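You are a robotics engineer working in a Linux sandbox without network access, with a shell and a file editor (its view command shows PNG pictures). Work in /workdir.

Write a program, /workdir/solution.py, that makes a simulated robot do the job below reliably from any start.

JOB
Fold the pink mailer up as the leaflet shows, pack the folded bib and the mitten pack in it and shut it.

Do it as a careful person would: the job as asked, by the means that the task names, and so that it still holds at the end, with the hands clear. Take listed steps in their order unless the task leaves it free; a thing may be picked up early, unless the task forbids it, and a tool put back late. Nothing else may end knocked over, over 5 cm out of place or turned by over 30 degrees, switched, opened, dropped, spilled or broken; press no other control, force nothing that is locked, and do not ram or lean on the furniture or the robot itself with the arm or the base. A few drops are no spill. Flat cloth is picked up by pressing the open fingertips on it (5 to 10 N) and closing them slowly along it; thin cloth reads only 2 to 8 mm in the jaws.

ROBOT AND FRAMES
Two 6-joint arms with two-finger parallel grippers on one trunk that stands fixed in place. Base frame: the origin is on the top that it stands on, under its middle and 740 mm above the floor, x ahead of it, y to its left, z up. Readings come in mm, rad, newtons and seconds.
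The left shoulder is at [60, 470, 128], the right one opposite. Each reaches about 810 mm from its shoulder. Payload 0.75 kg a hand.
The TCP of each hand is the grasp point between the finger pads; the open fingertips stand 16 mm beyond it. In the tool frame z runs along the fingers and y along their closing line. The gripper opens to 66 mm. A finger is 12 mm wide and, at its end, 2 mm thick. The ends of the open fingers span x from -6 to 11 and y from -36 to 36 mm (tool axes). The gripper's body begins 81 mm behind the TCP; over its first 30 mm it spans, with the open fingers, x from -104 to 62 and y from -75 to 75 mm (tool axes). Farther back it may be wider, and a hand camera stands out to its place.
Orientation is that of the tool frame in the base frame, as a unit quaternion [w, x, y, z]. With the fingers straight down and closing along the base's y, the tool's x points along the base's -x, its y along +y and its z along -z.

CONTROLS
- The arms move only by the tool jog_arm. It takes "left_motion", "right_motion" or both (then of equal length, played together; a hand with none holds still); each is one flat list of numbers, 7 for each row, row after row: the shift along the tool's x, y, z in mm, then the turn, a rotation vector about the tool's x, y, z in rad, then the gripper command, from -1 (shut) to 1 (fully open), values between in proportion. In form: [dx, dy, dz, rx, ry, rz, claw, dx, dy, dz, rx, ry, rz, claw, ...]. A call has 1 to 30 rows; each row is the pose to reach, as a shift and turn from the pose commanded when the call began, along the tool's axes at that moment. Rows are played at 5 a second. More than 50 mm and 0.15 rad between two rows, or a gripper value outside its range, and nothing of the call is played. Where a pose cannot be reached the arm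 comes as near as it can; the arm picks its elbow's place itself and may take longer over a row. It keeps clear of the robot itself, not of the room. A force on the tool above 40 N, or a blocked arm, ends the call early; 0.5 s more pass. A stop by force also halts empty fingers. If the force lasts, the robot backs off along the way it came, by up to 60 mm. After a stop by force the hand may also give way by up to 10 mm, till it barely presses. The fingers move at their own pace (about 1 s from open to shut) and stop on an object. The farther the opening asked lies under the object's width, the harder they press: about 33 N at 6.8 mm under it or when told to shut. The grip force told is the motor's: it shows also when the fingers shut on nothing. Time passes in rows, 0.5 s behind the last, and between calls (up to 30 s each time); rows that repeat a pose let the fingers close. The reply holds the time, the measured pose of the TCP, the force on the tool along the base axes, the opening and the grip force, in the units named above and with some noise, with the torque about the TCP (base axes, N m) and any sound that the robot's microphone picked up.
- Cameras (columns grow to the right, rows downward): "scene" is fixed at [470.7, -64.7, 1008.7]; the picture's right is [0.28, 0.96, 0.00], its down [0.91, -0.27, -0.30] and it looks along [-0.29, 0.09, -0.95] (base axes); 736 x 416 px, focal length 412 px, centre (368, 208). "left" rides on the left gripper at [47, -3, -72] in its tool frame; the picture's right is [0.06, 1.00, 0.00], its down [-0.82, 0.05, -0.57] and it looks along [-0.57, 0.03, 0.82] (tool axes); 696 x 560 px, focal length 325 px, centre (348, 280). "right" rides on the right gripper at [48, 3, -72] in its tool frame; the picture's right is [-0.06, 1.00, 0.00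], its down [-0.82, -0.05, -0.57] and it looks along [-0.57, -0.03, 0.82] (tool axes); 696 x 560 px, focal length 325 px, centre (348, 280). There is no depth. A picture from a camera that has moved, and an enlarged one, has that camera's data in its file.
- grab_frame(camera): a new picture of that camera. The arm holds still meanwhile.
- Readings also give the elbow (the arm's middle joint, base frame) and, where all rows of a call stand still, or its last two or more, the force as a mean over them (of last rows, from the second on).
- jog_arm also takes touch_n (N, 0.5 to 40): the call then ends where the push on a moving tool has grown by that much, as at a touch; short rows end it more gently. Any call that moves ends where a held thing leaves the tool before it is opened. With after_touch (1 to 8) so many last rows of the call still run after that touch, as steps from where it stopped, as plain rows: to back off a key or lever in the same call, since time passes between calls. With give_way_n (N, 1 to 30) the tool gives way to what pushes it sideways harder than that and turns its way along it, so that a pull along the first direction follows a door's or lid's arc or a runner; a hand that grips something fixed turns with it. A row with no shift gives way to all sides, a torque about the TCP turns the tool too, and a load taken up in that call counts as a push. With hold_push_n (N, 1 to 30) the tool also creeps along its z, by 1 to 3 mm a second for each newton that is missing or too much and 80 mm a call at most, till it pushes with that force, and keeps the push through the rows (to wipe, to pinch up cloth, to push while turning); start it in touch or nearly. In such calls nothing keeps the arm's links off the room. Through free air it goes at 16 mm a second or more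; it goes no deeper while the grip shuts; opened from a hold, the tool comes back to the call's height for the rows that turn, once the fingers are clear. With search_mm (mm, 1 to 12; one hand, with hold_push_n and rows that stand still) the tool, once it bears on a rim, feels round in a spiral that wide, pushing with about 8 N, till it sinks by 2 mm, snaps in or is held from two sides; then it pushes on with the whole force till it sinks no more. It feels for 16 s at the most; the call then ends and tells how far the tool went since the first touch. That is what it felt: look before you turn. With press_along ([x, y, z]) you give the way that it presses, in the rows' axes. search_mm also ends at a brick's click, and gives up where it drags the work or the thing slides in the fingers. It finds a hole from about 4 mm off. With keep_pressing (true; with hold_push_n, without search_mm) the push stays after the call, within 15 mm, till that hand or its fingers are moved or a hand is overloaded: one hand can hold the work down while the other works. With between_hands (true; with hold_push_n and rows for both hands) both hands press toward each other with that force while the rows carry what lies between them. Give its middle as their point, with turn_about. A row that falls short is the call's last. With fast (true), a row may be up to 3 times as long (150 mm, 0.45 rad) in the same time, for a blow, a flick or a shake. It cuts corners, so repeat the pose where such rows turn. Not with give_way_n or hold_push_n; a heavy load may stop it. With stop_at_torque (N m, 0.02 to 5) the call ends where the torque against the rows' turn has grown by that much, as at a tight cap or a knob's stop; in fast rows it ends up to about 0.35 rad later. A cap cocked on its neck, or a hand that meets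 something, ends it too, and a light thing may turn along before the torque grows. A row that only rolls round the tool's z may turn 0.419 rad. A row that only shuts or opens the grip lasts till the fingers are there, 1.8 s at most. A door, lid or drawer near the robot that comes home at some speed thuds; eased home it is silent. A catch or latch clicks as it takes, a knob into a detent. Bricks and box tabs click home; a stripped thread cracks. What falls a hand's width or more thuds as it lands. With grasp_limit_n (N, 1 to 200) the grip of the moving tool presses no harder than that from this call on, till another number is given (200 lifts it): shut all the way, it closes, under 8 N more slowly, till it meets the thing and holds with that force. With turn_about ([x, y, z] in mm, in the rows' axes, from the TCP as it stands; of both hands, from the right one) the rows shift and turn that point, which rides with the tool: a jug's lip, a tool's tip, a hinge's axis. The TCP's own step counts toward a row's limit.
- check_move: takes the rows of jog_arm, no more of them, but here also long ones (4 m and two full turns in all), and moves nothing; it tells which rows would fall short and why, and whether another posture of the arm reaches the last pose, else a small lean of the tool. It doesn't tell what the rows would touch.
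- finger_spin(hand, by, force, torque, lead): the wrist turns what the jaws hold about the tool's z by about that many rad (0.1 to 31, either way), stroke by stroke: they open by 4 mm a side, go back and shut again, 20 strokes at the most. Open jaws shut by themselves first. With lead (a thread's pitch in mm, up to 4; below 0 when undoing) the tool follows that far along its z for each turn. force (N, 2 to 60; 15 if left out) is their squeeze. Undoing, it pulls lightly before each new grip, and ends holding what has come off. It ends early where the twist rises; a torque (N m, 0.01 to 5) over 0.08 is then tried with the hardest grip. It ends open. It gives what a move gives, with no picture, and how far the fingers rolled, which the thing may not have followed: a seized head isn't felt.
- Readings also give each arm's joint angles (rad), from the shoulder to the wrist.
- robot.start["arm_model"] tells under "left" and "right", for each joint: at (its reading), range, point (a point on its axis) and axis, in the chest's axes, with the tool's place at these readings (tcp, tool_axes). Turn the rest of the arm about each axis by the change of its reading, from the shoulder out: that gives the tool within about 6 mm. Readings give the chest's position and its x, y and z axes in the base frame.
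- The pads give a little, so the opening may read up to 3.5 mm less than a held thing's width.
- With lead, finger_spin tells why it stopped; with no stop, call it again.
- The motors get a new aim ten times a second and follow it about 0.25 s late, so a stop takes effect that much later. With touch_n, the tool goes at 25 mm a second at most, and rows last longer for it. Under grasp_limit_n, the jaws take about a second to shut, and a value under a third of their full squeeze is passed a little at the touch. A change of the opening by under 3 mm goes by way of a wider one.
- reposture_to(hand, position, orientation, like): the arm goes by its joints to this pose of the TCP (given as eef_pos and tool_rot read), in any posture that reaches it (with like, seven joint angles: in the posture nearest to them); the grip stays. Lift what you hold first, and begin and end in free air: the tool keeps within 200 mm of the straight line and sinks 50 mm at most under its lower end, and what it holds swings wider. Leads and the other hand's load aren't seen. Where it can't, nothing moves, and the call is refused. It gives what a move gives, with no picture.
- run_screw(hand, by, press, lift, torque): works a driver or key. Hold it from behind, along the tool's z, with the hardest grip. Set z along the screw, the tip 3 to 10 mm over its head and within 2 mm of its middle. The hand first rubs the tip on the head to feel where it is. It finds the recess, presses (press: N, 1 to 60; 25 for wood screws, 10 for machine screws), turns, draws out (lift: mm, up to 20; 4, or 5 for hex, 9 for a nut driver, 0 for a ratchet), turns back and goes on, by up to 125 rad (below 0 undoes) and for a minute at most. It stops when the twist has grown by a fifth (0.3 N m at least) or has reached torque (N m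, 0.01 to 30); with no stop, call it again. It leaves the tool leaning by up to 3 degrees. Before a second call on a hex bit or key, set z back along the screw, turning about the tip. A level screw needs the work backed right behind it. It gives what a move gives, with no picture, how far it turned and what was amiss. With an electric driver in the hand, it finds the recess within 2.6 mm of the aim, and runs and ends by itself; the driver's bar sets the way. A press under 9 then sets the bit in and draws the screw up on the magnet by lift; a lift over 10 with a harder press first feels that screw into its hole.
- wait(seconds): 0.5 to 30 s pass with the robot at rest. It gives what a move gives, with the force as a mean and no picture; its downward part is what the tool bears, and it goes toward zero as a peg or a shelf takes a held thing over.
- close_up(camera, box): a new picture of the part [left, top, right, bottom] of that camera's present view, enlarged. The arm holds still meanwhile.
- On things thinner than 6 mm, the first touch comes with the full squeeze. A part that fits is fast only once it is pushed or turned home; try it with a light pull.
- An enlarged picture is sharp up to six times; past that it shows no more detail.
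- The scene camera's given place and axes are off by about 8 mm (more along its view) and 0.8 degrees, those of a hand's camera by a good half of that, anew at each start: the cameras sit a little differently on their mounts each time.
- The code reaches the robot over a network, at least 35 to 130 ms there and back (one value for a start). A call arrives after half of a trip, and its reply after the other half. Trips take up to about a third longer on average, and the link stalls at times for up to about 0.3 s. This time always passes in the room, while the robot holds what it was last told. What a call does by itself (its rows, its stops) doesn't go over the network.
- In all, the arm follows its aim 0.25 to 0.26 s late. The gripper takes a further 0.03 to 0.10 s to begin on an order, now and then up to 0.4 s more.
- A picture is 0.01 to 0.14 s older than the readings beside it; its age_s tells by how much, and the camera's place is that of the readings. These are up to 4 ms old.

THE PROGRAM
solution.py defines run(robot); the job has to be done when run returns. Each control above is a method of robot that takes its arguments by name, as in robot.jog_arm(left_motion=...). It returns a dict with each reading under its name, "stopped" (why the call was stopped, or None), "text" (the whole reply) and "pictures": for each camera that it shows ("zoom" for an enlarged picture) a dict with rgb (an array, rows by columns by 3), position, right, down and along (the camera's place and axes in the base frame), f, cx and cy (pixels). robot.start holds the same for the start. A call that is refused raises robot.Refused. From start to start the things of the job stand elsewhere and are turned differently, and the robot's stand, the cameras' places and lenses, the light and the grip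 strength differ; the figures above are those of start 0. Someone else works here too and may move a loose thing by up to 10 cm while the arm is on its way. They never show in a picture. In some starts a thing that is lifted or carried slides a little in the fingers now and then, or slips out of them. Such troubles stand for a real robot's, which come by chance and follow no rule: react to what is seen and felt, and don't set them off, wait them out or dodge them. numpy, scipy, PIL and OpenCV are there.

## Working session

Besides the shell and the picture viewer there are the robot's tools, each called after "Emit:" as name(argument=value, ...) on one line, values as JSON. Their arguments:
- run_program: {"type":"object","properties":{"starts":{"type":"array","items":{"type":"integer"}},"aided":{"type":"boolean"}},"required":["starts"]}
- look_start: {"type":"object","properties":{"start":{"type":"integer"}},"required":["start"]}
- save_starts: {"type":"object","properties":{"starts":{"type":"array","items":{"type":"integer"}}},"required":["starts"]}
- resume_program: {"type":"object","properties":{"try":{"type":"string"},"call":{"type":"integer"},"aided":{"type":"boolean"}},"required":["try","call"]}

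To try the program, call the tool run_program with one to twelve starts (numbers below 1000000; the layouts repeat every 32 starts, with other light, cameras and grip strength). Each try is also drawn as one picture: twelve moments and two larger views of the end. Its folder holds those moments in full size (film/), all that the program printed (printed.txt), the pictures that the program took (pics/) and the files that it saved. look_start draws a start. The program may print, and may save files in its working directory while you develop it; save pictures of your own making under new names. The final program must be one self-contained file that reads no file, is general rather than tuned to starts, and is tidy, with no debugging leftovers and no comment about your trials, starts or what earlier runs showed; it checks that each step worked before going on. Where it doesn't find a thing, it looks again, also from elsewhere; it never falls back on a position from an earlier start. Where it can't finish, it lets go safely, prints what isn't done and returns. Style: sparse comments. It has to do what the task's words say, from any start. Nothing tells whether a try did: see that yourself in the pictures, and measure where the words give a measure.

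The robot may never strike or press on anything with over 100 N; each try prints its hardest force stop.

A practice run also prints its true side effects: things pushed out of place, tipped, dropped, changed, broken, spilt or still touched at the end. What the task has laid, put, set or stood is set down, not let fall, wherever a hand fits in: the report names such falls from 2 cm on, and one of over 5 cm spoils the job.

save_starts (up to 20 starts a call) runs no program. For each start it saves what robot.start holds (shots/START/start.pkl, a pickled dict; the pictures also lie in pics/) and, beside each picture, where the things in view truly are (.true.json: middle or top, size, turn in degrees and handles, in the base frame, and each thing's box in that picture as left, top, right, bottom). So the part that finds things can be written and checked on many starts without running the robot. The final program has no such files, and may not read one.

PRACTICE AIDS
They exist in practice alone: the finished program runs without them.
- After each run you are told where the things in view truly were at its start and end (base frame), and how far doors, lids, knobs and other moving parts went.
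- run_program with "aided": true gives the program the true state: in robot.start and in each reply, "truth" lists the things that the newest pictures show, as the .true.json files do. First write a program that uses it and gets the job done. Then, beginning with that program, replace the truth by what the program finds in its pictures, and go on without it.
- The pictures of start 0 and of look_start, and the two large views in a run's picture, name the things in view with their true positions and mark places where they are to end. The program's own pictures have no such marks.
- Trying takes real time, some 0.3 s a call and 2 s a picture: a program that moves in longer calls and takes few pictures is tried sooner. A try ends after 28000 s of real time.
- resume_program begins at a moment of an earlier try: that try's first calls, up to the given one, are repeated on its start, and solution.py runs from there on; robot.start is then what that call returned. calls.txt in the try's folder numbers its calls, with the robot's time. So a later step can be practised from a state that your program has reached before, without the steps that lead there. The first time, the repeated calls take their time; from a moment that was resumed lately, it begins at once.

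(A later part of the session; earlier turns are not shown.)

```bash
cd /workdir; cat src/f_fold.py
```

```text
# ---------------------------------------------------------------- folding

def pry(c, x, edge, length, lift):
    """Lift a flat flap by pushing on its edge toward its crease and carrying that edge upward."""
    arm, holder = c.rig[c.hand], c.rig[c.other]

    def at(y, z):
        return fingertip(leaning(-90, 20, 90), (x, y, z), -Z)

    def braced(step, force):
        return {c.hand: [step], c.other: [Step(held.T, held.push + force * c.axis(Y))]}

    held = Step(holder.target, holder.push)
    c.go(at(edge + 12, 25), 66)
    c.move(40, at(edge + 8, 7), c.step(at(edge + 6, 1.5), -3 * Z), c.step(at(edge + 2, 1.5), vec(0, -3, -4)))
    c.both(15, braced(c.step(at(edge, 1.5), vec(0, -12, -4)), 3))
    c.both(15, braced(c.step(at(edge - 1, 1), -13 * Y), 5))
    start = c.local(arm.tip)[:3, 3] - at(0, 0)[:3, 3]
    note(c.rig, "pry", c.hand, start)

    def arc(a):
        out = vec(0, cosd(a), sind(a))
        return c.step(at(*(start + length * (out - Y))[1:]), -13 * out)

    c.move(15, arc(0), arc(6), hold=0)
    c.move(35, *[arc(a) for a in np.linspace(6, lift, 6)])
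    note(c.rig, "pried", c.hand)
    c.job.robot.wait(seconds=1.5)
    end = c.local(arm.target)
    c.both(50, braced(c.step(end), 0))
    c.move(70, pose(p=(0, 10, 5)) @ end, pose(p=(0, edge + 12 - start[1] + length * (1 - cosd(lift)), 5)) @ end)


def ear_grip(angle, bend=None, skew=23, spot=(87, 104)):
    """Fingers on an ear from its free end; it bends as its wall turns, which keeps the hand off the table."""
    bend = np.interp(angle, (0, 45, 90, 120, 150), (41, 35, 5, -12, -28)) if bend is None else bend
    return ear(angle, bend) @ pose(frame((-sind(skew), -cosd(skew), 0), -X), (*spot, HINGE))


def turning(c, base, angle):
    return c.step(ear_grip(angle), -np.interp(angle, (0, 90, 150), (2, 3, 9)) * Z, base=base)


def under_ear(y, z):
    return fingertip(ear_grip(0, skew=0)[:3, :3], (80, y, z), -Z, 36)


def ear_way(c, stand):
    return [c.world(under_ear(156, 26)), c.world(ear_grip(0)), *[turning(c, stand, a).T for a in (0, 75, 150)]]


def pinch_ear(c, stand, lifted=None):
    """Pass a finger under a raised ear and shut; the other hand may lift the blank for that."""
    first, *then = ear_way(c, stand)
    travel(c.job, c.hand, first, 36, then)
    if lifted:
        c.move(60, lifted[0], hand=c.other); note(c.rig, "lifted", c.other)
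    c.move(50, under_ear(150, 6), under_ear(145, 4.5))
    c.move(35, under_ear(118, 4.5), ear_grip(0))
    if lifted:
        c.move(50, *lifted[1:], hand=c.other)
    note(c.rig, "under", c.hand)
    if 1 < c.rig.grip(c.hand, 0) < 4.5:
        note(c.rig, "pinched", c.hand)
        return True
    c.rig.grip(c.hand, 36)
    c.move(60, under_ear(118, 6), under_ear(156, 26))
    return False


def roll_wall(c, stand, finish, top=148):
    """With an ear in the fingers: draw the mailer to a place, overfold the wall and set it upright."""
    job, start = c.job, c.job.base
    c.move(60, *[turning(c, blend(start, stand, t), 0) for t in (0.25, 0.5, 0.75, 1)])
    job.base = stand
    c.move(60, *[turning(c, stand, a) for a in np.linspace(10, top, 15)], hold=20)
    note(c.rig, "rolled", c.hand)
    c.move(60, *[turning(c, stand, a) for a in np.linspace(top, 84, 7)])
    c.move(70, *[turning(c, blend(stand, finish, t), 84) for t in np.linspace(0, 1, 6)])
    job.base = finish
    note(c.rig, "drawn", c.hand)
    c.move(40, ear_grip(84))
    c.rig.grip(c.hand, 30)
    c.move(80, ear_grip(84) @ pose(p=(0, 0, -60)))
    job.angles[ENDS[c.end]] = 84


def fold_ear(c):
    """One finger sweeps an ear round its crease, then both squeeze it against its wall."""
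    panel, R = wall(c.job.angles[ENDS[c.end]]), frame((-sind(27), -cosd(27), 0), -X)

    def at(y, depth):
        return fingertip(wall(90)[:3, :3] @ R, (apply(panel, (79, y, depth))[0], y, 26), -X)

    def straddle(opening):
        return wall(max(87, c.job.angles[ENDS[c.end]])) @ pose(R, (84, 64, opening / 2 + 0.5))

    # Pushed low and far out, or else the wall gives way and jams the ear on the table.
    sweep = [c.step(at(86.5 + 41 * cosd(a), 41 * sind(a) - 1), -vec(cosd(a), sind(a), 0) * a / 40) for a in range(15, 121, 15)]
    c.go(at(123, -24) @ pose(p=(0, 0, -32)), 66, [at(123, -24), straddle(11)])
    c.move(70, at(123, -24), at(125, -4))
    c.move(35, *sweep)
    c.move(50, straddle(11))
    c.rig.grip(c.hand, 11)
    c.job.robot.wait(seconds=4)
    note(c.rig, "squeezed", c.hand)
    c.rig.grip(c.hand, 42)
    c.move(50, straddle(44), straddle(44) @ pose(p=(0, 0, -35)))
    c.move(90, straddle(44) @ pose(p=(0, 0, -85)))
    c.job.angles[f"{c.hand} {ENDS[c.end]} ear"] = 90


def raise_side(c):
    """The holding hand lifts the mailer so that a finger gets under the side wall and can crease it."""
    def at(y, z, lean):
        return fingertip(leaning(-90, lean, 90), (20, y, z), -Z)

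    def arc(a):
        return c.step(at(89.5 + 108 * cosd(a), HINGE + 108 * sind(a), np.interp(a, (25, 90), (58, 25))), vec(0, -sind(a), cosd(a)))

    lifted = crease_y(-220, 4) @ crease_x(54, -4) @ CLAMP
    c.go(at(245, 25, 58), 66, [at(200, 8, 58), arc(45), arc(90)])
    c.both(60, {c.hand: [c.step(at(236, 8, 58))], c.other: [c.step(lifted)]})
    note(c.rig, "lifted", c.other)
    c.move(60, at(199, 8, 58))
    c.both(50, {c.hand: [arc(12), arc(20)], c.other: [c.step(CLAMP), c.step(CLAMP, CLAMP_PUSH)]})
    note(c.rig, "under", c.hand)
    c.move(70, *map(arc, range(30, 91, 10)), hold=12)
    note(c.rig, "raised", c.hand)
    c.move(100, *[Step(arc(a).T) for a in (75, 60, 45, 34)], at(250, 50, 45))
    c.job.angles[c.hand + " outer"] = 50
    note(c.rig, "off", c.hand)


def roll_side(c):
    """One finger rolls the inner wall over the ears while the other backs the outer wall."""
    def at(y, z, lean, opening=66, push=(0, 0)):
        return c.step(fingertip(leaning(-90, lean, 90), (10, y, z), -Y, opening), vec(0, *push), opening)

    rise = [at(90 + 108 * cosd(a), HINGE + 108 * sind(a), 32, push=(-a / 90, 0)) for a in (34, 48, 62, 76, 90)]
    over = [at(88 - 46 * sind(a), 65 + 46 * cosd(a), 32, push=(-2 * cosd(a), -2 * sind(a))) for a in range(15, 91, 15)]
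    hook = [at(43, 53, 28, 60, (0, -2)), at(49, 42, 23, 49, (0, -2))]
    # The tabs ride up on the floor before they reach their slots.
    home = [at(56, 32, 17, 40, (0, -1)), at(64, 27, 12, 29), at(71, 28, 7, 20), at(77, 30, 3, 13), at(80, 31, 0, 9)]
    c.go(c.local(at(205, 62, 32).T), 66, rise + over + hook + home)
    c.move(80, *rise)
    c.move(45, *over, hold=5); note(c.rig, "over", c.hand)
    c.move(35, *hook, *home, hold=3); note(c.rig, "home", c.hand)
    c.rig.grip(c.hand, 0, grasp_limit_n=15)
    c.move(60, at(85, 30, 0, 0, (0, -16)), hold=5); note(c.rig, "pressed", c.hand)
    c.move(60, at(85, 30, 0, 0))
    c.rig.grip(c.hand, 30, grasp_limit_n=200)
    c.move(90, at(70, 95, 0, 30))
    for part in ("outer", "top", "inner"):
        c.job.angles[f"{c.hand} {part}"] = 90


def seat_side(c):
    """Press on the rolled wall's top till its tabs click into the floor."""
    top, clicks = pose(leaning(-90, 0, 180), (10, 83, 67)), c.rig.clicks
    c.go(pose(p=(0, 0, 30)) @ top, 30, [top])
    c.move(50, top)
    for force in (8, 14, 20, 26):
        c.move(60, c.step(top, -force * Z), hold=6); note(c.rig, "pressed", c.hand)
        if c.rig.clicks >= clicks + 2 and force > 15:
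            break
    c.move(90, top, pose(p=(0, 0, 40)) @ top)
    return c.rig.clicks > clicks


def lid_of(c):
    return wall(c.job.angles["back"]) @ crease_x(116.7, c.job.angles["lid"])


def crease_flap(c, top=104):
    """Pinch the tuck flap by its side and turn it about its crease."""
    def at(angle):
        return lid_of(c) @ crease_x(222.5, angle) @ pose(frame((-sind(15), -cosd(15), 0), -X), (254, 50, HINGE))

    start, rest = c.job.angles["flap"], 0.6 * (top - 10)
    c.go(at(start) @ pose(p=(0, 0, -50)), 50, [at(start), at(top / 2), at(top)])
    c.move(90, at(start))
    c.rig.grip(c.hand, 0); note(c.rig, "pinched", c.hand)
    c.move(70, *map(at, np.linspace(start, top, 8)), hold=15); note(c.rig, "turned", c.hand)
    c.move(70, *map(at, np.linspace(top, rest, 4)))
    c.rig.grip(c.hand, 30)
    c.move(100, at(rest) @ pose(p=(0, 0, -95)))
    c.job.angles["flap"] = rest


def fold_wing(c):
    """One finger sweeps a wing round its crease, then both squeeze it against the lid."""
    lid, R = lid_of(c), frame((-sind(15), -cosd(15), 0), -X)

    def at(y, depth, push=NO_PUSH):
        return c.step(lid @ fingertip(R, (168, y, depth), Z), lid[:3, :3] @ push)

    def straddle(opening):
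        return lid @ pose(R, (168, 50, opening / 2 + 0.5))

    # The lid gives way at first, and comes back as the push turns.
    sweep = [at(121, 12, 1.5 * Z), at(119, 32, 2.5 * Z), at(110, 44, vec(0, -1.5, 2)), at(96, 48, vec(0, -2, 1)),
             at(80, 46, vec(0, -2.5, 0)), at(64, 41, vec(0, -2.5, -1)), at(52, 35, vec(0, -2, -1.5))]
    c.go(c.local(at(121, -22).T) @ pose(p=(0, 0, -35)), 66, [at(121, -22), straddle(11)])
    c.move(70, at(121, -22), at(121, -4))
    c.move(35, *sweep)
    c.move(50, straddle(11))
    c.rig.grip(c.hand, 11)
    c.job.robot.wait(seconds=4)
    note(c.rig, "squeezed", c.hand)
    c.rig.grip(c.hand, 42)
    c.move(50, straddle(44), straddle(44) @ pose(p=(0, 0, -35)))
    c.move(90, straddle(44) @ pose(p=(0, 0, -85)))
    c.job.angles[c.hand + " wing"] = 92


def shut_lid(c):
    """The front finger pins the flap and steers it behind the front wall; the rear one then presses the lid home."""
    back, opening = mirror(-1, 1) @ wall(89), 50

    def touch(panel, x, finger, lean, force, off):
        point = apply(panel, (x, -30, -off)) + 2.4 * rot(Y, lean)[:, 2]
        return c.step(fingertip(rot(Y, lean) @ leaning(-90, 28, 180), point, finger, opening), force * panel[:3, 2])

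    def on_flap(lid, flap, lean, force=0, off=0):
        return touch(back @ crease_x(116.7, lid) @ crease_x(222.5, flap), 260, X, lean, force, off)

    def on_lid(lid, lean, force=0, off=0):
        return touch(back @ crease_x(116.7, lid), 186, -X, lean, force, off)

    lid, flap = c.job.angles["lid"] + c.job.angles["back"] - 89, c.job.angles["flap"]
    steer = [on_flap(*way) for way in ((max(lid + 8, 8), flap + 8, 8, 1.5), (max(lid + 10, 18), 76, 14, 2), (30, 92, 22, 2.5), (40, 104, 29, 3),
                                       (49, 112, 34, 3), (56, 115, 36, 3), (62, 115, 36, 3), (66, 114, 36, 3))]
    press = [on_lid(68, 27, 4), on_lid(71, 12, 5), on_lid(78, 0, 6), on_lid(86, -8, 6), on_lid(93, -10, 8)]
    rim = pose(leaning(EV('HA',90), EV('HL',45), EV('HR',90)), (0, -85, 65.5))
    c.go(pose(p=(0, -15, 25)) @ rim, 0, [rim], hand=c.other)
    c.move(40, rim, c.step(rim, -16 * Z), hand=c.other); note(c.rig, "rim", c.other)
    c.go(c.local(on_flap(lid, flap, 5, off=22).T), opening, steer + press)
    c.move(50, on_flap(lid, flap, 5))
    c.move(40, *steer[:5]); note(c.rig, "steered", c.hand)
    c.move(40, *steer[5:]); note(c.rig, "steered", c.hand)
    c.move(40, *press, hold=20); note(c.rig, "pressed", c.hand)
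    c.move(60, on_lid(93, -10), on_lid(92, -10, off=40)); note(c.rig, "off", c.hand)
    c.move(60, rim, pose(p=(0, -15, 25)) @ rim, hand=c.other)
    c.job.angles.update(back=90, lid=90, flap=90)
```

```bash
cd /workdir; cat src/g_pack.py src/h_job.py dev/dbg.py dev/full.py dev/mk.sh
```

```text
# ---------------------------------------------------------------- the packs

def climb(score, x, steps, rounds=5):
    """Raise a score by trying ever smaller changes of each number."""
    x, best = np.array(x, float), score(x)
    for scale in 0.5 ** np.arange(rounds):
        for _ in range(8):
            before = best
            for step in np.diag(steps) * scale:
                for trial in (x + step, x - step):
                    value = score(trial)
                    if value > best:
                        x, best = trial, value
                        break
            if best == before:
                break
    return x, best


def pack_colour(picture, camera, name):
    """Per pixel, about 1 for the pack's colour and 0 for wood; and where the view is free."""
    rgb = cv2.GaussianBlur(picture["rgb"].astype("f4"), (0, 0), 0.7) + 8
    a, b = np.log(rgb[..., 0] / rgb[..., 1]), np.log(rgb[..., 2] / rgb[..., 1])
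    ground = on_plane(picture, camera, np.argwhere(np.ones_like(a))[:, ::-1], 0).reshape(rgb.shape)
    wood = (abs(ground[..., 0] - 150) < 150) & (abs(ground[..., 1]) < 520) & (b < -0.12) & (a > 0.05)
    a0, b0, light = [np.median(v[wood]) for v in (a, b, rgb.max(2))] if wood.sum() > 500 else (0.24, -0.34, 120)
    colour = (a0 + b0 - a - b) / 0.75 if name == "bib" else (b - a) / 0.7 + 0.15 * (a0 - b0) / 0.7
    return np.clip(colour / (a0 - b0), 0, 1).astype("f4"), (rgb.max(2) > 0.5 * light) | (colour > 0.5 * (a0 - b0))


def find_pack(picture, camera, name, near=(160, 0), reach=600, floor=0):
    """Pose of a pack that lies flat, or None."""
    colour, free = pack_colour(picture, camera, name)
    length, width, height = PACKS[name] / 2
    offsets = np.arange(-reach - 70, reach + 70, 3.0)
    grid = np.dstack(np.meshgrid(near[0] + offsets, near[1] + offsets, floor + 1.6 * height, indexing="ij"))
    uv = pixels(picture, apply(inv(camera), grid))
    seen = (uv > 0).all(2) & (uv < colour.shape[::-1]).all(2) & (abs(grid[..., 0] - 160) < 360)
    plan = (sample((colour - 0.4) * free, uv) * seen).astype("f4")
    best = (-np.inf,)
    for yaw in range(0, 180, 6):
        u, v = abs(np.mgrid[-23:24, -23:24].transpose(1, 2, 0) * 3 @ rot(Z, yaw)[:2, :2]).transpose(2, 0, 1)
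        ends, ring = (u > 17) & (u < length) & (v < width), (u < length + 12) & (v < width + 12)
        template = (ends / ends.sum() - (ring & ~ends) / (ring & ~ends).sum()).astype("f4")
        _, value, _, (j, i) = cv2.minMaxLoc(cv2.matchTemplate(plan, template, cv2.TM_CCORR))
        best = max(best, (value, *grid[i + 23, j + 23, :2], yaw))

    def masked(x, margin=0):
        canvas = np.zeros(colour.shape, "u1")
        for end in (1, -1):
            block = [(u * end, v, floor + w) for u in (0.34 * length - margin, length + margin)
                     for v in (-width - margin, width + margin) for w in (0, 2 * height)]
            corners = pixels(picture, apply(inv(camera) @ flat(*x), block)) - 0.5
            cv2.fillConvexPoly(canvas, cv2.convexHull(np.round(corners * 8).astype("i4")), 1, shift=3)
        return (canvas > 0) & free

    if best[0] < 0.35 or not masked(best[1:], -4).any():
        return None
    level = np.median(colour[masked(best[1:], -4)])
    x, _ = climb(lambda x: (np.minimum(colour[masked(x)], level) - 0.55 * level).sum(), best[1:], (3, 3, 4))
    return pose(p=(0, 0, floor)) @ flat(*x)


def search(job, name):
    """Look for a pack on the table, moving the arms out of the way till it shows."""
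    first = HANDS[job.packs[name][1, 3] < 0 if name in job.packs else name == "bib"]
    job.packs.pop(name, None)
    for hand in (first, HANDS[first == "left"]):
        for x, y, roll in ((290, 400, 0), (330, 520, 180), (300, 330, 180), (220, 180, 0)):
            travel(job, hand, pose(DOWN @ rot(Z, roll * 0.85 * SIDE[hand]), (x, y * SIDE[hand], 230)), 66)
            for camera in ("scene", hand):
                pack = find_pack(*job.view(camera), name)
                if pack is not None:
                    job.packs[name] = pack
                    return
        park(job, hand)
    raise Failed(f"the {name} was not found")


def choose_grasp(arm, pack, shifts):
    """Pose of the hand in the pack's axes, clear of the robot and as plain as that allows."""
    options = []
    for shift in shifts:
        for lean in (0, 15, -15, 28, -28):
            for turn in (0, 180):
                grasp = pose(rot(Z, turn) @ rot(Y, lean) @ DOWN, (shift, 0, 6.5 + abs(lean) / 14))
                gap = min(fixture_gap(hand_points(pack @ grasp @ pose(p=(0, 0, -up)), 66)) for up in (0, 80))
                outward = (pack @ grasp)[:2, 0] @ unit(pack[:2, 3] - arm.points[0][:2])
                options.append((min(gap, 14) - abs(lean) / 10 - abs(shift) / 7 - outward, grasp))
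    for worth, grasp in sorted(options, key=lambda option: -option[0]):
        with suppress(Failed):
            arm.posture(pack @ grasp @ pose(p=(0, 0, -80)), [pack @ grasp])
            return grasp
    raise Failed(f"the {arm.hand} hand cannot reach a pack")


def fetch(job, name, shifts=(0,)):
    """Grip a pack, looking at it again on the way down; gives the hand and its pose in the pack's axes."""
    rig = job.rig
    for _ in range(7):
        if name not in job.packs:
            search(job, name)
        pack = job.packs[name]
        hand = HANDS[int(pack[1, 3] < 0)]
        grasp = choose_grasp(rig[hand], pack, shifts)
        park(job, HANDS[hand == "left"])
        travel(job, hand, pack @ grasp @ pose(p=(0, 0, -80)), 66, [pack @ grasp])
        for up in (30, 0):
            seen = find_pack(*job.view(hand), name, pack[:2, 3], 130, pack[2, 3])
            note(rig, "seen " + name, hand, np.zeros(1) if seen is None else np.r_[seen[:2, 3], yaw_of(seen)])
            if seen is None:
                del job.packs[name]
                break
            job.packs[name] = seen = seen @ flat(0, 0, 180 * (seen[:, 0] @ pack[:, 0] < 0))
            if np.greater(apart(seen, pack), (14, 0.25)).any():
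                break
            rig.move(70, **{hand: [seen @ grasp @ pose(p=(0, 0, -up))]})
        else:
            rig.grip(hand, 0); note(rig, "gripped", hand)
            if holds(rig[hand], name):
                del job.packs[name]
                return hand, grasp
            rig.grip(hand, 66)
        rig.move(90, **{hand: [pack @ grasp @ pose(p=(0, 0, -80))]})
    raise Failed(f"the {name} could not be gripped")


def holds(arm, name):
    return -5 < arm.opening - PACKS[name][1] < 3


def skim(arm, start, goal):
    """Poses of a hand just over the table, round its arm's foot."""
    foot = np.r_[arm.points[0][:2], 0]
    ends = [complex(*(T[:2, 3] - foot[:2])) for T in (start, goal)]
    rolls = [arm.solve(start)[0][5], arm.posture(goal)[5]]
    turn = np.angle(ends[1] / ends[0]) + rolls[1] - rolls[0]
    turn += np.angle(np.exp(1j * (np.angle(complex(*goal[:2, 1]) / complex(*start[:2, 1])) - turn)))
    way = []
    for t in np.linspace(0, 1, 13):
        radius = max(abs(ends[0]) * (1 - t) + abs(ends[1]) * t, 178 * (0 < t < 1))
        spot = radius * np.exp(1j * (np.angle(ends[0]) + t * np.angle(ends[1] / ends[0])))
        R = expm(Z * turn * t) @ blend(start, pose(expm(-Z * turn)) @ goal, t)[:3, :3]
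        way.append(pose(R, foot + (spot.real, spot.imag, start[2, 3] * (1 - t) + goal[2, 3] * t + 10)))
    return way


def carry(job, name, hand, speed, way):
    """Tells whether the pack is still in the fingers at the end of the way."""
    job.rig.move(speed, **{hand: way}); note(job.rig, "carried", hand)
    if holds(job.rig[hand], name):
        return True
    job.rig.move(90, **{hand: [Step(pose(p=(0, 0, 70)) @ job.rig[hand].target, grip=1)]})
    return False


def set_aside(job, name):
    """Put a pack where the folding leaves it alone."""
    for _ in range(4):
        hand, grasp = fetch(job, name, (0, 25, -25))
        arm = job.rig[hand]
        spot = flat(230, 452 * arm.side, 0) @ flat(0, 0, 180 * (grasp[0, 0] > 0))
        if carry(job, name, hand, 90, skim(arm, arm.target, spot @ grasp) + [spot @ grasp]):
            job.rig.grip(hand, 66)
            job.rig.move(90, **{hand: [spot @ grasp @ pose(p=(0, 0, -70))]})
            job.packs[name] = spot
            return park(job, hand)
    raise Failed(f"the {name} kept slipping")


def put_in(job, name, floor):
    """Lay a pack into the tray; the hand leans forward to keep off the open lid."""
    hand, grasp = fetch(job, name)
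    arm, side = job.rig[hand], SIDE[hand]
    turn = flat(0, 0, 90 * side * np.sign(grasp[0, 0]))

    def at(x, y, z, lean=9):
        return job.base @ pose(rot(Y, lean), (x, y * side, z)) @ turn @ grasp

    beside, low = at(25, 175, 0, 0), at(-10, 0, floor + 6)
    if not (carry(job, name, hand, 110, skim(arm, arm.target, beside)) and
            carry(job, name, hand, 90, [at(15, 165, 78), at(8, 0, 78)]) and carry(job, name, hand, 60, [low])):
        return
    job.rig.grip(hand, PACKS[name][1] + 6); note(job.rig, "laid", hand)
    job.rig.move(60, **{hand: [low @ pose(p=(0, 0, -25))]})
    job.rig.move(90, **{hand: [at(10, 0, 85)]})
    return hand


# ---------------------------------------------------------------- the job

class Job:
    """What is known of the room: the mailer's pose and crease angles, and the packs' poses."""

    def __init__(self, robot):
        self.robot, self.rig = robot, Rig(robot)
        self.base, self.angles, self.packs = np.eye(4), defaultdict(float), {}
        self.scene, self.scene_fix = robot.start["pictures"]["scene"], np.eye(4)

    def view(self, camera, box=None):
        """A new picture and the true pose of its camera."""
        picture = self.rig.picture(camera, box)
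        if camera == "scene":
            return picture, self.scene_fix @ camera_pose(picture)
        arm = self.rig[camera]
        return picture, arm.correction(arm.q) @ camera_pose(picture) @ arm.mount

    def close_view(self):
        uv = pixels(self.scene, apply(inv(self.scene_fix @ camera_pose(self.scene)), card_points(self)))
        size = self.scene["rgb"].shape[1::-1]
        return self.view("scene", np.clip([uv.min(0) - 12, uv.max(0) + 12], 0, size).ravel())


def survey(job):
    """Find the blank, and use it to calibrate the arms and the cameras."""
    job.rig.swing({hand: parked(job.rig[hand]) for hand in HANDS})
    for _ in range(3):
        job.base, _ = find_blank(*job.view("scene"))
        picture, camera = job.close_view()
        before = fit_blank(picture, inv(camera) @ job.base)[0]
        job.base = calibrate(job.rig, job.base)
        after, _, share = fit_blank(job.close_view()[0], before)
        note(job.rig, "scene", None, [share * 10, *apart(before, after)])
        if share > 0.4 and apart(before, after)[0] < 4 and apart(before, after)[1] < 0.02:
            job.scene_fix = job.base @ inv(after) @ inv(camera_pose(picture))
            return
    raise Failed("the blank was not seen well")


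def clear_table(job):
    for name in PACKS:
        search(job, name)
    for name in PACKS:
        set_aside(job, name)


def first_corner(job):
    """The front ear that lies well back from the table's edge, and in its hand's reach."""
    yaw = yaw_of(job.base)
    for hand in HANDS[::1 if yaw + np.clip(job.base[1, 3] / 4, -10, 10) > 0 else -1]:
        c, stand = Corner(job, hand), flat(205, 0, -10 * SIDE[hand])
        first, *then = ear_way(c, stand)
        with suppress(Failed):
            job.rig[hand].posture(first, then)
            return c, stand
    raise Failed("no front ear is in reach")


def fold_front(job):
    look(job)
    for _ in range(6):
        c, stand = first_corner(job)
        hand = job.lead = c.hand
        c.hold(leaning(90, 15, -90), 78, -30, 20)
        if look(job) < 6:
            pry(c, 78, 135, 50, 38)
            job.angles[hand + " front ear"] = 18
            look(job, hand)
            if pinch_ear(c, stand):
                break
        c.let_go()
        park(job, *HANDS)
        look(job)
    else:
        raise Failed("no ear could be lifted")
    c.let_go()
    park(job, c.other)
    roll_wall(c, stand, stand)
    park(job, hand)
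    look(job)


def fold_back(job):
    hand, side = job.lead, SIDE[job.lead]
    front, c, stand = Corner(job, hand), Corner(job, hand, -1), flat(222, 48 * side, -46 * side)
    seat = CLAMP @ flat(0, 0, 180)
    front.clamp(stand, seat)
    for _ in range(4):
        look(job)
        if pinch_ear(c, stand, [front.step(crease_x(-280, 6) @ seat), front.step(seat), front.step(seat, CLAMP_PUSH)]):
            break
    else:
        raise Failed("no back ear could be gripped")
    front.unclamp()
    park(job, c.other)
    roll_wall(c, stand, flat(205, 0, -10 * side))
    park(job, hand)
    look(job)


def fold_sides(job):
    for hand, ears, side in (("right", True, False), ("left", True, True), ("right", False, True)):
        c = Corner(job, hand)
        c.clamp(flat(215, 0, -6 * SIDE[hand]))
        look(job)
        for end in (1, -1) * ears:
            fold_ear(Corner(job, hand, end))
            look(job, hand)
        if side:
            clicks = job.rig.clicks
            raise_side(c)
            look(job, hand)
            roll_side(c)
            look(job, hand)
            seat_side(c)
            note(job.rig, "clicks", None, [job.rig.clicks - clicks])
        c.unclamp()
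        park(job, *HANDS)
        look(job)
        keep(job, f"{hand}{side}")


def pack(job):
    for name, floor in (("bib", 2.4), ("mitten pack", 20.4)):
        for _ in range(3):
            hand = put_in(job, name, floor)
            if hand:
                look(job, hand)
                break
        park(job, *HANDS)
        look(job)


def fold_lid(job):
    for hand in HANDS:
        front, c = Corner(job, hand), Corner(job, hand, -1)
        front.clamp(flat(230, -20 * SIDE[hand], -6 * SIDE[hand]), MID_CLAMP)
        look(job)
        if hand == "left":
            crease_flap(c)
            look(job, hand)
        fold_wing(c)
        look(job, hand)
        front.unclamp()
        park(job, *HANDS)
        look(job)


def shut(job):
    shut_lid(Corner(job, "right"))
    park(job, *HANDS)
    look(job)


STAGES = [survey, clear_table, fold_front, fold_back, fold_sides, pack, fold_lid, shut]


# ---- development helpers
import pickle, os, collections
np.set_printoptions(precision=1, suppress=True, linewidth=200)
TRUTH = {}
SEEN = set()
def short(n): return n.replace('pink mailer ', '').replace('right ', 'R').replace('left ', 'L').replace(' wall', '').replace('wall ', '').replace(' ', '_')
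class Spy:
    def __init__(s, robot): s._r = robot; s.start = robot.start; s.Refused = robot.Refused; s.calls = 0; s.note(robot.start)
    def note(s, r):
        if 'truth' in r:
            SEEN.clear()
            for t in r['truth']: TRUTH[short(t['name'])] = t; SEEN.add(short(t['name']))
        if r.get('stopped'): print('   STOP', r['stopped'][:150])
        extra = [l[:160] for l in r['text'].split('\n') if l and 'left_eef_pos' in r and not l.startswith(('clock', 'left_', 'right_', 'chest', 'left joints', 'right joints', 'stop'))]
        if extra: print('   TXT', extra)
        return r
    def __getattr__(s, n):
        def f(**k): s.calls += 1; return s.note(getattr(s._r, n)(**k))
        return f
def true_box():
    m = TRUTH['pink_mailer']; return flat(*m['centre'][:2], m['yaw'] - 90)
def angles():
    m = TRUTH.get('pink_mailer')
    if not m: return ''
    return ' '.join(f"{n[:3]}:{fm(TRUTH[n]['centre'],0)},{TRUTH[n]['yaw']:.0f},t{TRUTH[n]['tilt']}" for n in ('folded_bib','mitten_pack') if n in TRUTH) + ' ' + f"B{m['centre'][0]:.0f},{m['centre'][1]:.0f},{m['centre'][2]:.0f} {m['yaw']-90:.0f}° " + (f"t{m['tilt']} " if m['tilt'] else '') + ' '.join(f"{n}={t['now']:.0f}" for n, t in sorted(TRUTH.items()) if abs(t.get('now', 0)) > 0.4)
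def fm(v,n=1): return ','.join(f'{x:.{n}f}' for x in np.round(v,n)+0)
def show(rig, tag, box, *hands):
    o = f"#{rig.robot.calls} {tag}"
    for h in hands:
        a = rig[h]; T = inv(box) @ a.tip; G = inv(box) @ a.target
        o += f" |{h[0]} {fm(G[:3,3],0)} e {fm(T[:3,3]-G[:3,3])} F {fm(box[:3,:3].T@a.force,0)}" + (f" w{a.opening:.1f}" if 0.5<a.opening<65 else '')
    print(o, '|', angles())
def save(rig, name, **more):
    pickle.dump(dict(more, arms=rig.arms if False else {h: {k: v for k, v in vars(a).items()} for h, a in rig.arms.items()}), open(name + '.pkl', 'wb'))
    print('saved', name, 'at call', rig.robot.calls)
def restore(robot, blob):
    d = pickle.loads(blob); rig = Rig.__new__(Rig); rig.robot = robot; rig.reply = robot.start; rig.arms = {}; rig.clicks = 0
    for h, v in d['arms'].items():
        a = Arm.__new__(Arm); vars(a).update(v); rig.arms[h] = a
        q = a.q; a.read(robot.start)
        off = apart(a.tip_at(q), a.tip)[0]; print('  restore', h, round(off,1))
        if off > 6:
            a.grip = -1 if a.opening < 8 else grip_for(a.opening); a.rebase()
    return rig, d
import atexit
LOG = []
_play = Rig.play
def _logged(s, tracks, *a, **k):
    r = _play(s, tracks, *a, **k)
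    LOG.append(dict(call=s.robot.calls, moved=list(tracks), reply={k: v for k, v in s.reply.items() if k not in ('pictures', 'text')},
                    **{h: dict(q=x.q, aim=x.aim, command=x.command, heading=x.heading.copy(), n=len(tracks.get(h, [])), last=[t[0] for t in tracks.get(h, [])[-3:]]) for h, x in s.arms.items()}))
    return r
Rig.play = _logged
def dump_log(): pickle.dump(LOG, open('log.pkl', 'wb'))
JOB = [None]
def note(rig, tag, hand=None, more=None):
    box = JOB[0].base if JOB[0] else np.eye(4)
    o = f"#{rig.robot.calls} {tag}"
    if hand:
        a = rig[hand]; T = inv(box) @ a.tip; G = inv(box) @ a.target
        o += f" {hand[0]} {fm(G[:3,3],0)} e {fm(T[:3,3]-G[:3,3],0)} P {fm(box[:3,:3].T@a.push,0)} F{np.linalg.norm(rig['left'].force):.0f}/{np.linalg.norm(rig['right'].force):.0f}" + (f" w{a.opening:.0f}" if 0.5<a.opening<65 else '')
    if more is not None and tag != 'follow': o += ' ' + fm(more)
    now = angles().split(); print(o, '|', ' '.join(w for w in now if w not in PREV)); PREV[:] = now
PREV = []
def resume(robot):
    quiet()
    robot = Spy(robot); rig, d = restore(robot, BLOB); job = Job.__new__(Job); JOB[0] = job
    job.robot, job.rig, job.base, job.bias = robot, rig, d['blank'], d.get('bias'); job.angles = defaultdict(float, d.get('angles', {}))
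    job.packs, job.scene, job.scene_fix, job.lead = {}, None, np.eye(4), 'left'; vars(job).update(d.get('more', {})); return job
def quiet():
    import sys
    if not DRY[0] and os.getcwd() != '/tmp': sys.stdout = open('log.txt', 'w', buffering=1)
def begin(robot):
    quiet()
    job = JOB[0] = Job(Spy(robot)); job.bias = None; return job
def relook(job):
    if 'centre' not in TRUTH.get('pink_mailer', {}): return
    if job.bias is None: job.bias = job.base @ inv(true_box())
    e = inv(job.bias @ true_box()) @ job.base
    if np.linalg.norm(e[:2,3]) > 3 or abs(yaw_of(e)) > 2: print('  relook off', fm(e[:2,3]), round(yaw_of(e),1))
    job.base = job.bias @ true_box()
    for k, v in true_angles().items(): job.angles[k] = v
def tname(k): return {'flap': 'tuck_flap'}.get(k, k.replace('left ', 'R').replace('right ', 'L').replace('wing', 'lid_wing').replace(' ', '_'))
def true_angles(): return {k: TRUTH[tname(k)]['now'] for k in panels(collections.defaultdict(float)) if tname(k) in TRUTH and k != 'base'}
def keep(job, name):
    more = {k: v for k, v in vars(job).items() if k not in ('robot', 'rig', 'base', 'bias', 'angles')}
    if more['scene']: more['scene'] = dict(more['scene'], rgb=np.zeros(more['scene']['rgb'].shape[:2] + (0,), 'u1'))
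    save(job.rig, name, blank=job.base, bias=job.bias, angles=dict(job.angles), more=more)
ASSUME = {}
TOUCH = set()
def EV(k,d): return float(os.environ.get(k,d))

DRY = [False]
def aided_look(job, hand=None):
    if DRY[0]: return 0
    before = job.base; guess = dict(job.angles); views = {}
    if hand: views[hand] = job.view(hand)
    views['scene'] = job.close_view(); fresh = 'pink_mailer' in SEEN
    if not fresh: job.rig.picture('scene'); fresh = 'pink_mailer' in SEEN
    if fresh: relook(job)
    else: print('  box not seen')
    pickle.dump(dict(views=views, before=before, guess=guess, base=job.base, fresh=fresh, angles=true_angles(), truth=dict(TRUTH), seen=set(SEEN), bias=job.bias,
                     hands={h: (job.rig[h].tip, job.rig[h].opening) for h in HANDS}), open(f'look{job.robot.calls:03d}.pkl', 'wb'))
    note(job.rig, 'look'); return apart(before, job.base)[0]
def stages(job, names):
    for st in STAGES:
        if names is None or st.__name__ in names.split():
            try: st(job)
            except Failed as e: print('FAILED', st.__name__, e); keep(job, 'failed'); return
            if st is survey and not DRY[0] and 'pink_mailer' in TRUTH: relook(job); print('bias', fm((job.base[:2,3]-true_box()[:2,3])), round(yaw_of(job.bias),2))
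            keep(job, st.__name__)
look=aided_look
def run(robot):
    stages(begin(robot),None)
#!/bin/bash
# mk.sh experiment.py [state.pkl]
cd /workdir
cat src/[a-y]_*.py dev/dbg.py > solution.py
if [ -n "$2" ]; then python3 -c "import sys;print('BLOB =',repr(open('$2','rb').read()))" >> solution.py; fi
cat $1 >> solution.py
python3 -m py_compile solution.py
```

```bash
cd /workdir; cut -c1-230 runs/049_start0/log.txt | head -170
```

```text
#41 calibrated 8.0,8.0,3.4 | fol:203,-349,9,58,t0 mit:119,347,9,-138,t0 B220,46,2 34°
#42 scene 9.3,0.1,0.0 | 
bias -10.6,0.0 0.02
saved survey at call 42
#48 seen bib r -235,-320,87 e 0,0,-1 P 0,0,0 F1/5 195.1,-347.6,59.5 | 
#50 seen bib r -232,-318,36 e 1,-1,1 P 0,0,0 F1/3 196.2,-347.6,59.0 | 
#52 gripped r -231,-319,6 e 1,-1,1 P 0,0,0 F0/7 w51 | fol:204,-350,9,58,t0
#53 carried r -262,-424,7 e 0,0,1 P 0,0,0 F0/11 w51 | fol:235,-451,9,0,t0
#58 seen mitten pack l 22,296,79 e 1,0,0 P 0,0,0 F3/3 106.0,348.6,42.5 | 
#60 seen mitten pack l 45,303,35 e 0,0,1 P 0,0,0 F3/2 106.2,348.8,43.2 | 
   TXT ["left hand out of reach, approached as far as the arm can: row 2 (row 2: the arm would meet the robot's body; short by 4.0 mm and 0.0 rad)"]
#62 gripped l 51,303,22 e 2,0,-1 P 0,0,0 F2/1 | 
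#67 seen mitten pack l 22,299,79 e 3,2,-2 P 0,0,0 F4/3 106.1,348.2,43.0 | 
#69 seen mitten pack l 45,302,35 e -1,0,1 P 0,0,0 F2/3 106.2,349.0,43.0 | 
   TXT ["left hand out of reach, approached as far as the arm can: row 3 (row 3: the arm would meet the robot's body; short by 11.0 mm and 0.0 rad)"]
#71 gripped l 52,303,19 e 2,1,0 P 0,0,0 F7/0 | mit:134,334,9,-134,t0
#76 seen mitten pack l 22,299,79 e 4,3,-1 P 0,0,0 F3/1 140.1,314.0,46.5 | mit:153,313,9,-134,t0
#79 seen mitten pack l 92,261,87 e 0,1,0 P 0,0,0 F4/1 142.6,312.4,46.0 | 
#81 seen mitten pack l 94,258,36 e 0,-1,1 P 0,0,0 F3/2 142.8,312.0,46.0 | 
#83 gripped l 94,258,6 e 1,-1,1 P 0,0,0 F6/0 w49 | mit:155,311,9,-134,t0
#84 carried l 244,325,7 e 1,0,2 P 0,0,0 F12/1 w49 | mit:241,450,9,0,t0
saved clear_table at call 87
#88 look | 
#93 look | 
#97 pry l 78,102,12 e 2,-3,0 P 0,-13,0 F21/26 1.6,131.3,0.6 | B221,42,2 Louter=1
#99 pried l 78,89,43 e 1,3,-5 P 0,-10,-8 F16/25 | Rfront_ear=33
  relook off 1.4,3.9 0.0
#104 look | Rfront_ear=16
#108 under l 87,99,14 e -2,1,2 P 0,0,0 F13/24 w36 | Rfront_ear=20
#109 pinched l 87,99,14 e -1,1,0 P 0,0,0 F9/23 w2 | Rfront_ear=40
#115 rolled l 31,102,26 e 3,3,0 P 0,0,-9 F8/1 w2 | B216,0,3 -10° t1 Lfront_ear=-20 Rback_ear=1 Rfront_ear=-27 Rlid_wing=1 Router=1 front=146
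#117 drawn l 54,104,34 e 0,1,-2 P 0,0,-3 F4/2 w2 | B213,1,4 -12° t2 Lfront_ear=-7 Rback_ear=2 Rfront_ear=11 Router=2 front=84
  relook off 4.7,0.0 2.0
#123 look | B211,1,2 Rback_ear=1 Rfront_ear=2 Router=1
saved fold_front at call 123
#126 clamped r 54,-30,32 e -1,0,0 P 0,0,0 F3/5 w2 | B209,2,2 front=89
#128 look | B230,48,2 -46° front=90
#131 lifted r 49,-30,67 e 2,-2,-2 P 0,0,0 F3/4 w2 | B229,47,29 t7 Router=1 back=0 front=89
#134 under l -87,99,14 e 3,2,2 P 0,0,0 F4/8 w36 | B228,47,5 t4 Louter=1 Rback_ear=10 back=1 front=93
#135 pinched l -87,99,14 e 2,-1,1 P 0,0,0 F3/10 w2 | B228,47,2 t1 Rback_ear=41 back=-1 front=90
#143 rolled l -31,102,26 e -2,1,-2 P 0,0,-9 F14/2 w2 | B232,47,4 -47° Lback_ear=-22 Rback_ear=-26 Router=2 back=146 front=84
#145 drawn l -54,104,34 e -1,1,-3 P 0,0,-3 F3/3 w2 | B193,-7,2 -23° Lback_ear=-8 Rback_ear=-3 Router=1 back=84
  relook off 19.5,17.0 13.0
#151 look | B191,-8,2 Router=0 back=81
saved fold_back at call 151
#154 clamped l 54,30,32 e 1,-1,0 P 0,0,0 F3/2 w2 | B192,-8,2 -24° back=80 front=90
  relook off 3.4,-2.4 -0.0
#156 look | B222,2,2 6° back=78
#163 squeezed r 49,-64,31 e -2,1,-1 P 0,0,0 F4/3 w11 | B220,4,2 5° Lfront_ear=158
#168 look | Lfront_ear=93
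#177 squeezed r -51,-64,32 e 0,-1,1 P 0,0,0 F4/1 w12 | B221,5,2 Lback_ear=159 Llid_wing=1 back=88
#182 look | B222,5,2 6° Lback_ear=91 back=82
#189 look | B220,5,2 5° Router=1 back=81 front=84
saved rightFalse at call 189
#192 clamped r 54,-30,32 e -2,-1,0 P 0,0,0 F1/5 w2 | B218,6,2 back=80 front=89
#194 look | B225,0,2 -6° back=78 front=90
#201 squeezed l 49,64,31 e -1,-1,0 P 0,0,0 F5/4 w11 | B222,-1,2 Rfront_ear=160
  relook off 2.8,2.3 0.0
#206 look | B222,-2,2 Rfront_ear=93
#215 squeezed l -51,64,32 e 1,0,1 P 0,0,0 F1/4 w12 | Rback_ear=161 back=91
#220 look | -7° Rback_ear=95 back=83
#224 lifted r 56,-33,45 e 0,0,0 P 0,0,0 F2/7 w2 | B222,-1,14 t6 Louter=3 Ltop=1 back=82 front=82
#226 under l 20,173,67 e -2,1,-1 P 0,0,1 F6/8 | B222,-1,2 -8° Louter=1 Rinner=6 Router=16 Rtop=6 back=80 front=90
#227 raised l 20,59,124 e 0,-1,1 P 0,-1,0 F6/9 | Router=87
#228 off l 20,226,74 e 1,-1,2 P 0,0,0 F5/9 | Rinner=1 Router=44 Rtop=1
#230 look | 
#233 over l 10,70,47 e 1,1,0 P 0,0,-2 F4/9 | B221,-1,2 Rback_ear=96 Rinner=17 Router=90 Rtop=75 back=81
   STOP stopped in row 16 (left hand): the held thing left the tool; the commanded pose is now the measured one
#235 home l 10,85,31 e -1,1,-3 P 0,0,0 F5/10 w9 | -7° t1 Rback_ear=90 Rfront_ear=90 Rinner=112 Rtop=68 back=82
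#237 pressed l 10,86,30 e -2,0,-3 P 0,0,-16 F8/8 w8 | 
#242 look | B220,-1,2 Rback_ear=88 Rinner=67 Router=52 Rtop=42
#246 pressed l 10,83,67 e 0,0,0 P 0,0,-8 F12/7 w30 | Rback_ear=89 Rinner=74 Router=49 Rtop=45
#247 pressed l 10,83,67 e 0,-1,0 P 0,0,-14 F17/7 w30 | Rback_ear=91 Rfront_ear=89 Rinner=75 Router=50 Rtop=44
#248 pressed l 10,83,67 e 0,0,0 P 0,0,-20 F21/7 w30 | Rback_ear=90 Rinner=77 Router=49 Rtop=43 back=83
#249 pressed l 10,83,67 e -1,0,-1 P 0,0,-26 F25/6 w30 | Rback_ear=91 Rinner=78 Rtop=42 back=84
#250 clicks 0.0 | Rback_ear=92 Rinner=67 Router=48 back=83
#257 look | B220,0,2 Ltop=0 back=82 front=84
saved leftTrue at call 257
#261 clamped l 54,30,32 e -1,-3,1 P 0,0,0 F4/3 w2 | B219,0,2 Rinner=71 Router=43 Rtop=44 back=80 front=90
  relook off 2.3,-3.3 -0.0
#263 look | B223,3,2 6° Rinner=68 Rtop=43
#265 lifted l 56,33,45 e 0,0,1 P 0,0,0 F7/3 w2 | B222,6,12 t6 Rinner=67 Rtop=42 back=79 front=82
#267 under r 20,-173,67 e -2,0,-2 P 0,0,1 F9/5 | B223,5,2 Linner=6 Louter=15 Ltop=7 Router=42 back=78 front=90
#268 raised r 20,-59,124 e -2,0,0 P 0,1,0 F11/6 | Linner=5 Louter=85 Ltop=6
#269 off r 20,-226,74 e 1,0,-1 P 0,0,0 F12/4 | Linner=1 Louter=43 Ltop=1
#271 look | 
#274 over r 10,-70,47 e 0,-1,-2 P 0,0,-2 F10/3 | Lback_ear=95 Linner=28 Louter=90 Ltop=68 back=79
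#275 home r 10,-85,31 e -2,0,-2 P 0,0,0 F10/6 w10 | B223,4,2 Lback_ear=90 Lfront_ear=90 Linner=119 Ltop=58 back=80
#277 pressed r 10,-86,30 e -2,0,-1 P 0,0,-16 F10/19 w8 | Ltop=61
#282 look | Lback_ear=88 Linner=70 Louter=52 Ltop=37 back=81
#285 pressed r 10,-83,67 e 0,1,1 P 0,0,-8 F9/12 w31 | Lback_ear=89 Linner=78 Louter=50 Ltop=40
#286 pressed r 10,-83,67 e 0,1,0 P 0,0,-14 F10/16 w30 | Linner=79 Ltop=39
#287 pressed r 10,-83,67 e -1,1,0 P 0,0,-20 F9/20 w30 | Lback_ear=91 Linner=80
#288 pressed r 10,-83,67 e -1,1,0 P 0,0,-26 F9/26 w30 | B222,4,2 Linner=81 Ltop=38
#289 clicks 0.0 | Lback_ear=90 Linner=70 Louter=49 Ltop=37
#296 look | B221,5,2 Router=41 back=82 front=84
saved rightTrue at call 296
saved fold_sides at call 296
#298 seen bib r -28,-457,87 e 0,-1,-1 P 0,0,0 F1/3 229.7,-452.9,1.5 | 
#300 seen bib r -29,-457,36 e -1,-2,-1 P 0,0,0 F1/2 228.2,-488.5,165.2 | fol:171,-476,9,-3,t0
#303 seen bib r -34,-493,86 e -1,1,-1 P 0,0,0 F2/4 227.7,-482.6,176.8 | 
#305 seen bib r -34,-487,36 e 0,0,0 P 0,0,0 F2/3 0.0 | 
#310 seen bib r -81,-478,85 e 0,0,0 P 0,0,0 F1/4 162.8,-478.7,-2.8 | 
#312 seen bib r -90,-477,37 e 1,0,0 P 0,0,0 F1/2 164.7,-478.7,-3.0 | 
   TXT ["right hand out of reach, approached as far as the arm can: row 3 (row 3: the arm would meet the robot's body; short by 13.0 mm and 0.0 rad)"]
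#314 gripped r -93,-477,19 e -1,0,0 P 0,0,0 F1/2 | 
#319 seen bib r -76,-479,85 e -1,0,-1 P 0,0,0 F1/2 162.3,-478.8,-3.0 | 
#321 seen bib r -91,-477,37 e 0,-1,1 P 0,0,0 F1/3 164.9,-479.0,-3.0 | 
   TXT ["right hand out of reach, approached as far as the arm can: row 2 (row 2: the arm would meet the robot's body; short by 4.0 mm and 0.0 rad)"]
#323 gripped r -93,-477,22 e 0,0,0 P 0,0,0 F1/1 | 
#328 seen bib r -75,-480,85 e -1,0,-1 P 0,0,0 F2/4 162.2,-478.8,-3.0 | 
#330 seen bib r -91,-477,37 e 0,0,0 P 0,0,0 F1/4 165.0,-478.8,-3.0 | 
   TXT ["right hand out of reach, approached as far as the arm can: row 2 (row 2: the arm would meet the robot's body; short by 4.0 mm and 0.0 rad)"]
#332 gripped r -93,-477,21 e -1,0,-1 P 0,0,0 F1/2 | 
#337 seen bib r -75,-480,85 e -1,1,0 P 0,0,0 F0/3 162.4,-478.7,-2.8 | 
#339 seen bib r -91,-477,37 e 0,1,1 P 0,0,0 F1/2 164.9,-478.5,-3.0 | 
   TXT ["right hand out of reach, approached as far as the arm can: row 3 (row 3: the arm would meet the robot's body; short by 13.0 mm and 0.0 rad)"]
#341 gripped r -94,-475,21 e 0,-1,-1 P 0,0,0 F1/2 | 
#346 seen bib r -76,-479,85 e -2,0,-1 P 0,0,0 F1/3 162.3,-478.6,-3.0 | 
#348 seen bib r -91,-477,37 e 1,0,0 P 0,0,0 F1/2 164.9,-479.0,-3.0 | 
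   TXT ["right hand out of reach, approached as far as the arm can: row 2 (row 2: the arm would meet the robot's body; short by 4.0 mm and 0.0 rad)"]
#350 gripped r -93,-477,21 e -1,0,-1 P 0,0,0 F0/2 | 
FAILED pack the bib could not be gripped
saved failed at call 352
```

```bash
cd /workdir; for s in 8 31; do echo == $s; cut -c1-230 runs/049_start$s/log.txt | tail -22; done
```

```text
== 8
#77 pried r 78,-91,43 e -1,3,4 P 0,10,-8 F26/14 | Lfront_ear=45
#82 look | Lfront_ear=22
#86 under r 87,-99,14 e -1,-1,2 P 0,0,0 F21/7 w36 | 
#87 pinched r 87,-99,14 e -2,-1,0 P 0,0,0 F21/7 w2 | Lfront_ear=40
#93 rolled r 31,-102,26 e 1,-2,1 P 0,0,-9 F2/8 w2 | B203,0,4 10° t1 Lback_ear=1 Lfront_ear=-26 Llid_wing=1 Louter=1 Rfront_ear=-20 front=145
#95 drawn r 54,-104,34 e 0,-1,-1 P 0,0,-3 F2/3 w2 | B199,-2,6 13° t3 Lback_ear=2 Lfront_ear=12 Louter=3 Rfront_ear=-7 front=85
  relook off 4.8,1.3 -2.5
#101 look | B199,-2,2 12° Lback_ear=1 Lfront_ear=3 Louter=0 front=84
saved fold_front at call 101
#104 clamped l 54,30,32 e 0,-2,0 P 0,0,0 F3/2 w2 | B197,-3,2 front=90
  relook off 3.6,-3.5 0.5
#106 look | B215,-48,2 45°
#109 lifted l 49,30,67 e 0,0,1 P 0,0,0 F3/2 w2 | B213,-48,31 46° t7 back=0 front=89
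#112 under r -87,-99,14 e 3,-1,2 P 0,0,0 F10/4 w36 | B212,-49,5 45° t4 Lback_ear=10 Router=1 back=1 front=92 lid=0
#113 pinched r -87,-99,14 e 1,1,1 P 0,0,0 F12/5 w2 | B212,-49,2 t1 Lback_ear=40 Louter=0 back=-1 front=90
#121 rolled r -31,-102,26 e -3,-3,-3 P 0,0,-9 F4/16 w3 | B223,-47,3 46° Lback_ear=-24 Louter=1 Rback_ear=-21 back=146 front=84
#123 drawn r -54,-104,34 e -1,-2,-3 P 0,0,-3 F2/6 w2 | B180,6,4 23° Lback_ear=-3 Rback_ear=-8 back=83 front=83
  relook off 16.1,-14.8 -12.5
#129 look | B183,8,2 22° Louter=0 back=82
saved fold_back at call 129
FAILED fold_sides the left hand cannot reach [215.  75.  77.]
saved failed at call 129
== 31
#77 pried r 78,-91,43 e 0,-1,-1 P 0,10,-8 F25/19 | Lfront_ear=37
#82 look | Lfront_ear=18
#86 under r 87,-99,14 e -2,0,3 P 0,0,0 F24/11 w36 | Lfront_ear=22
#87 pinched r 87,-99,14 e -1,-1,0 P 0,0,0 F24/10 w2 | Lfront_ear=40
#93 rolled r 31,-102,26 e 0,-1,1 P 0,0,-9 F2/9 w2 | B204,-2,4 10° t2 Lback_ear=2 Lfront_ear=-27 Llid_wing=1 Louter=2 Rfront_ear=-21 front=146
#95 drawn r 54,-104,34 e -1,0,0 P 0,0,-3 F2/3 w2 | B200,-5,5 13° Lfront_ear=12 Rfront_ear=-8 front=85
  relook off 4.8,3.3 -2.0
#101 look | B199,-5,2 12° Lback_ear=1 Lfront_ear=3 Louter=0 front=84
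saved fold_front at call 101
#104 clamped l 54,30,32 e -1,-1,-1 P 0,0,0 F3/2 w2 | B197,-6,2 front=89
  relook off 1.6,-2.6 1.0
#106 look | B217,-48,2 45° front=90
#109 lifted l 49,30,67 e 0,0,0 P 0,0,0 F4/3 w2 | B214,-49,32 t7 Louter=0 back=0 front=89
#112 under r -87,-99,14 e 2,-1,2 P 0,0,0 F10/4 w36 | B214,-47,4 44° t3 Lback_ear=10 Router=1 back=1 front=92 lid=0
#113 pinched r -87,-99,14 e 2,0,3 P 0,0,0 F10/3 w2 | B214,-47,2 Lback_ear=40 front=90
#121 rolled r -31,-102,26 e -1,-2,-1 P 0,0,-9 F2/16 w2 | B221,-43,3 46° t1 Lback_ear=-24 Louter=2 Rback_ear=-21 back=146 front=84 lid=0
#123 drawn r -54,-104,34 e -1,-2,-4 P 0,0,-3 F2/6 w2 | B181,9,2 21° Lback_ear=-2 Louter=1 Rback_ear=-8 back=84
  relook off 14.1,-18.4 -12.0
#129 look | B183,11,2 22° back=80
saved fold_back at call 129
FAILED fold_sides the left hand cannot reach [216.  79.  77.]
saved failed at call 129
```

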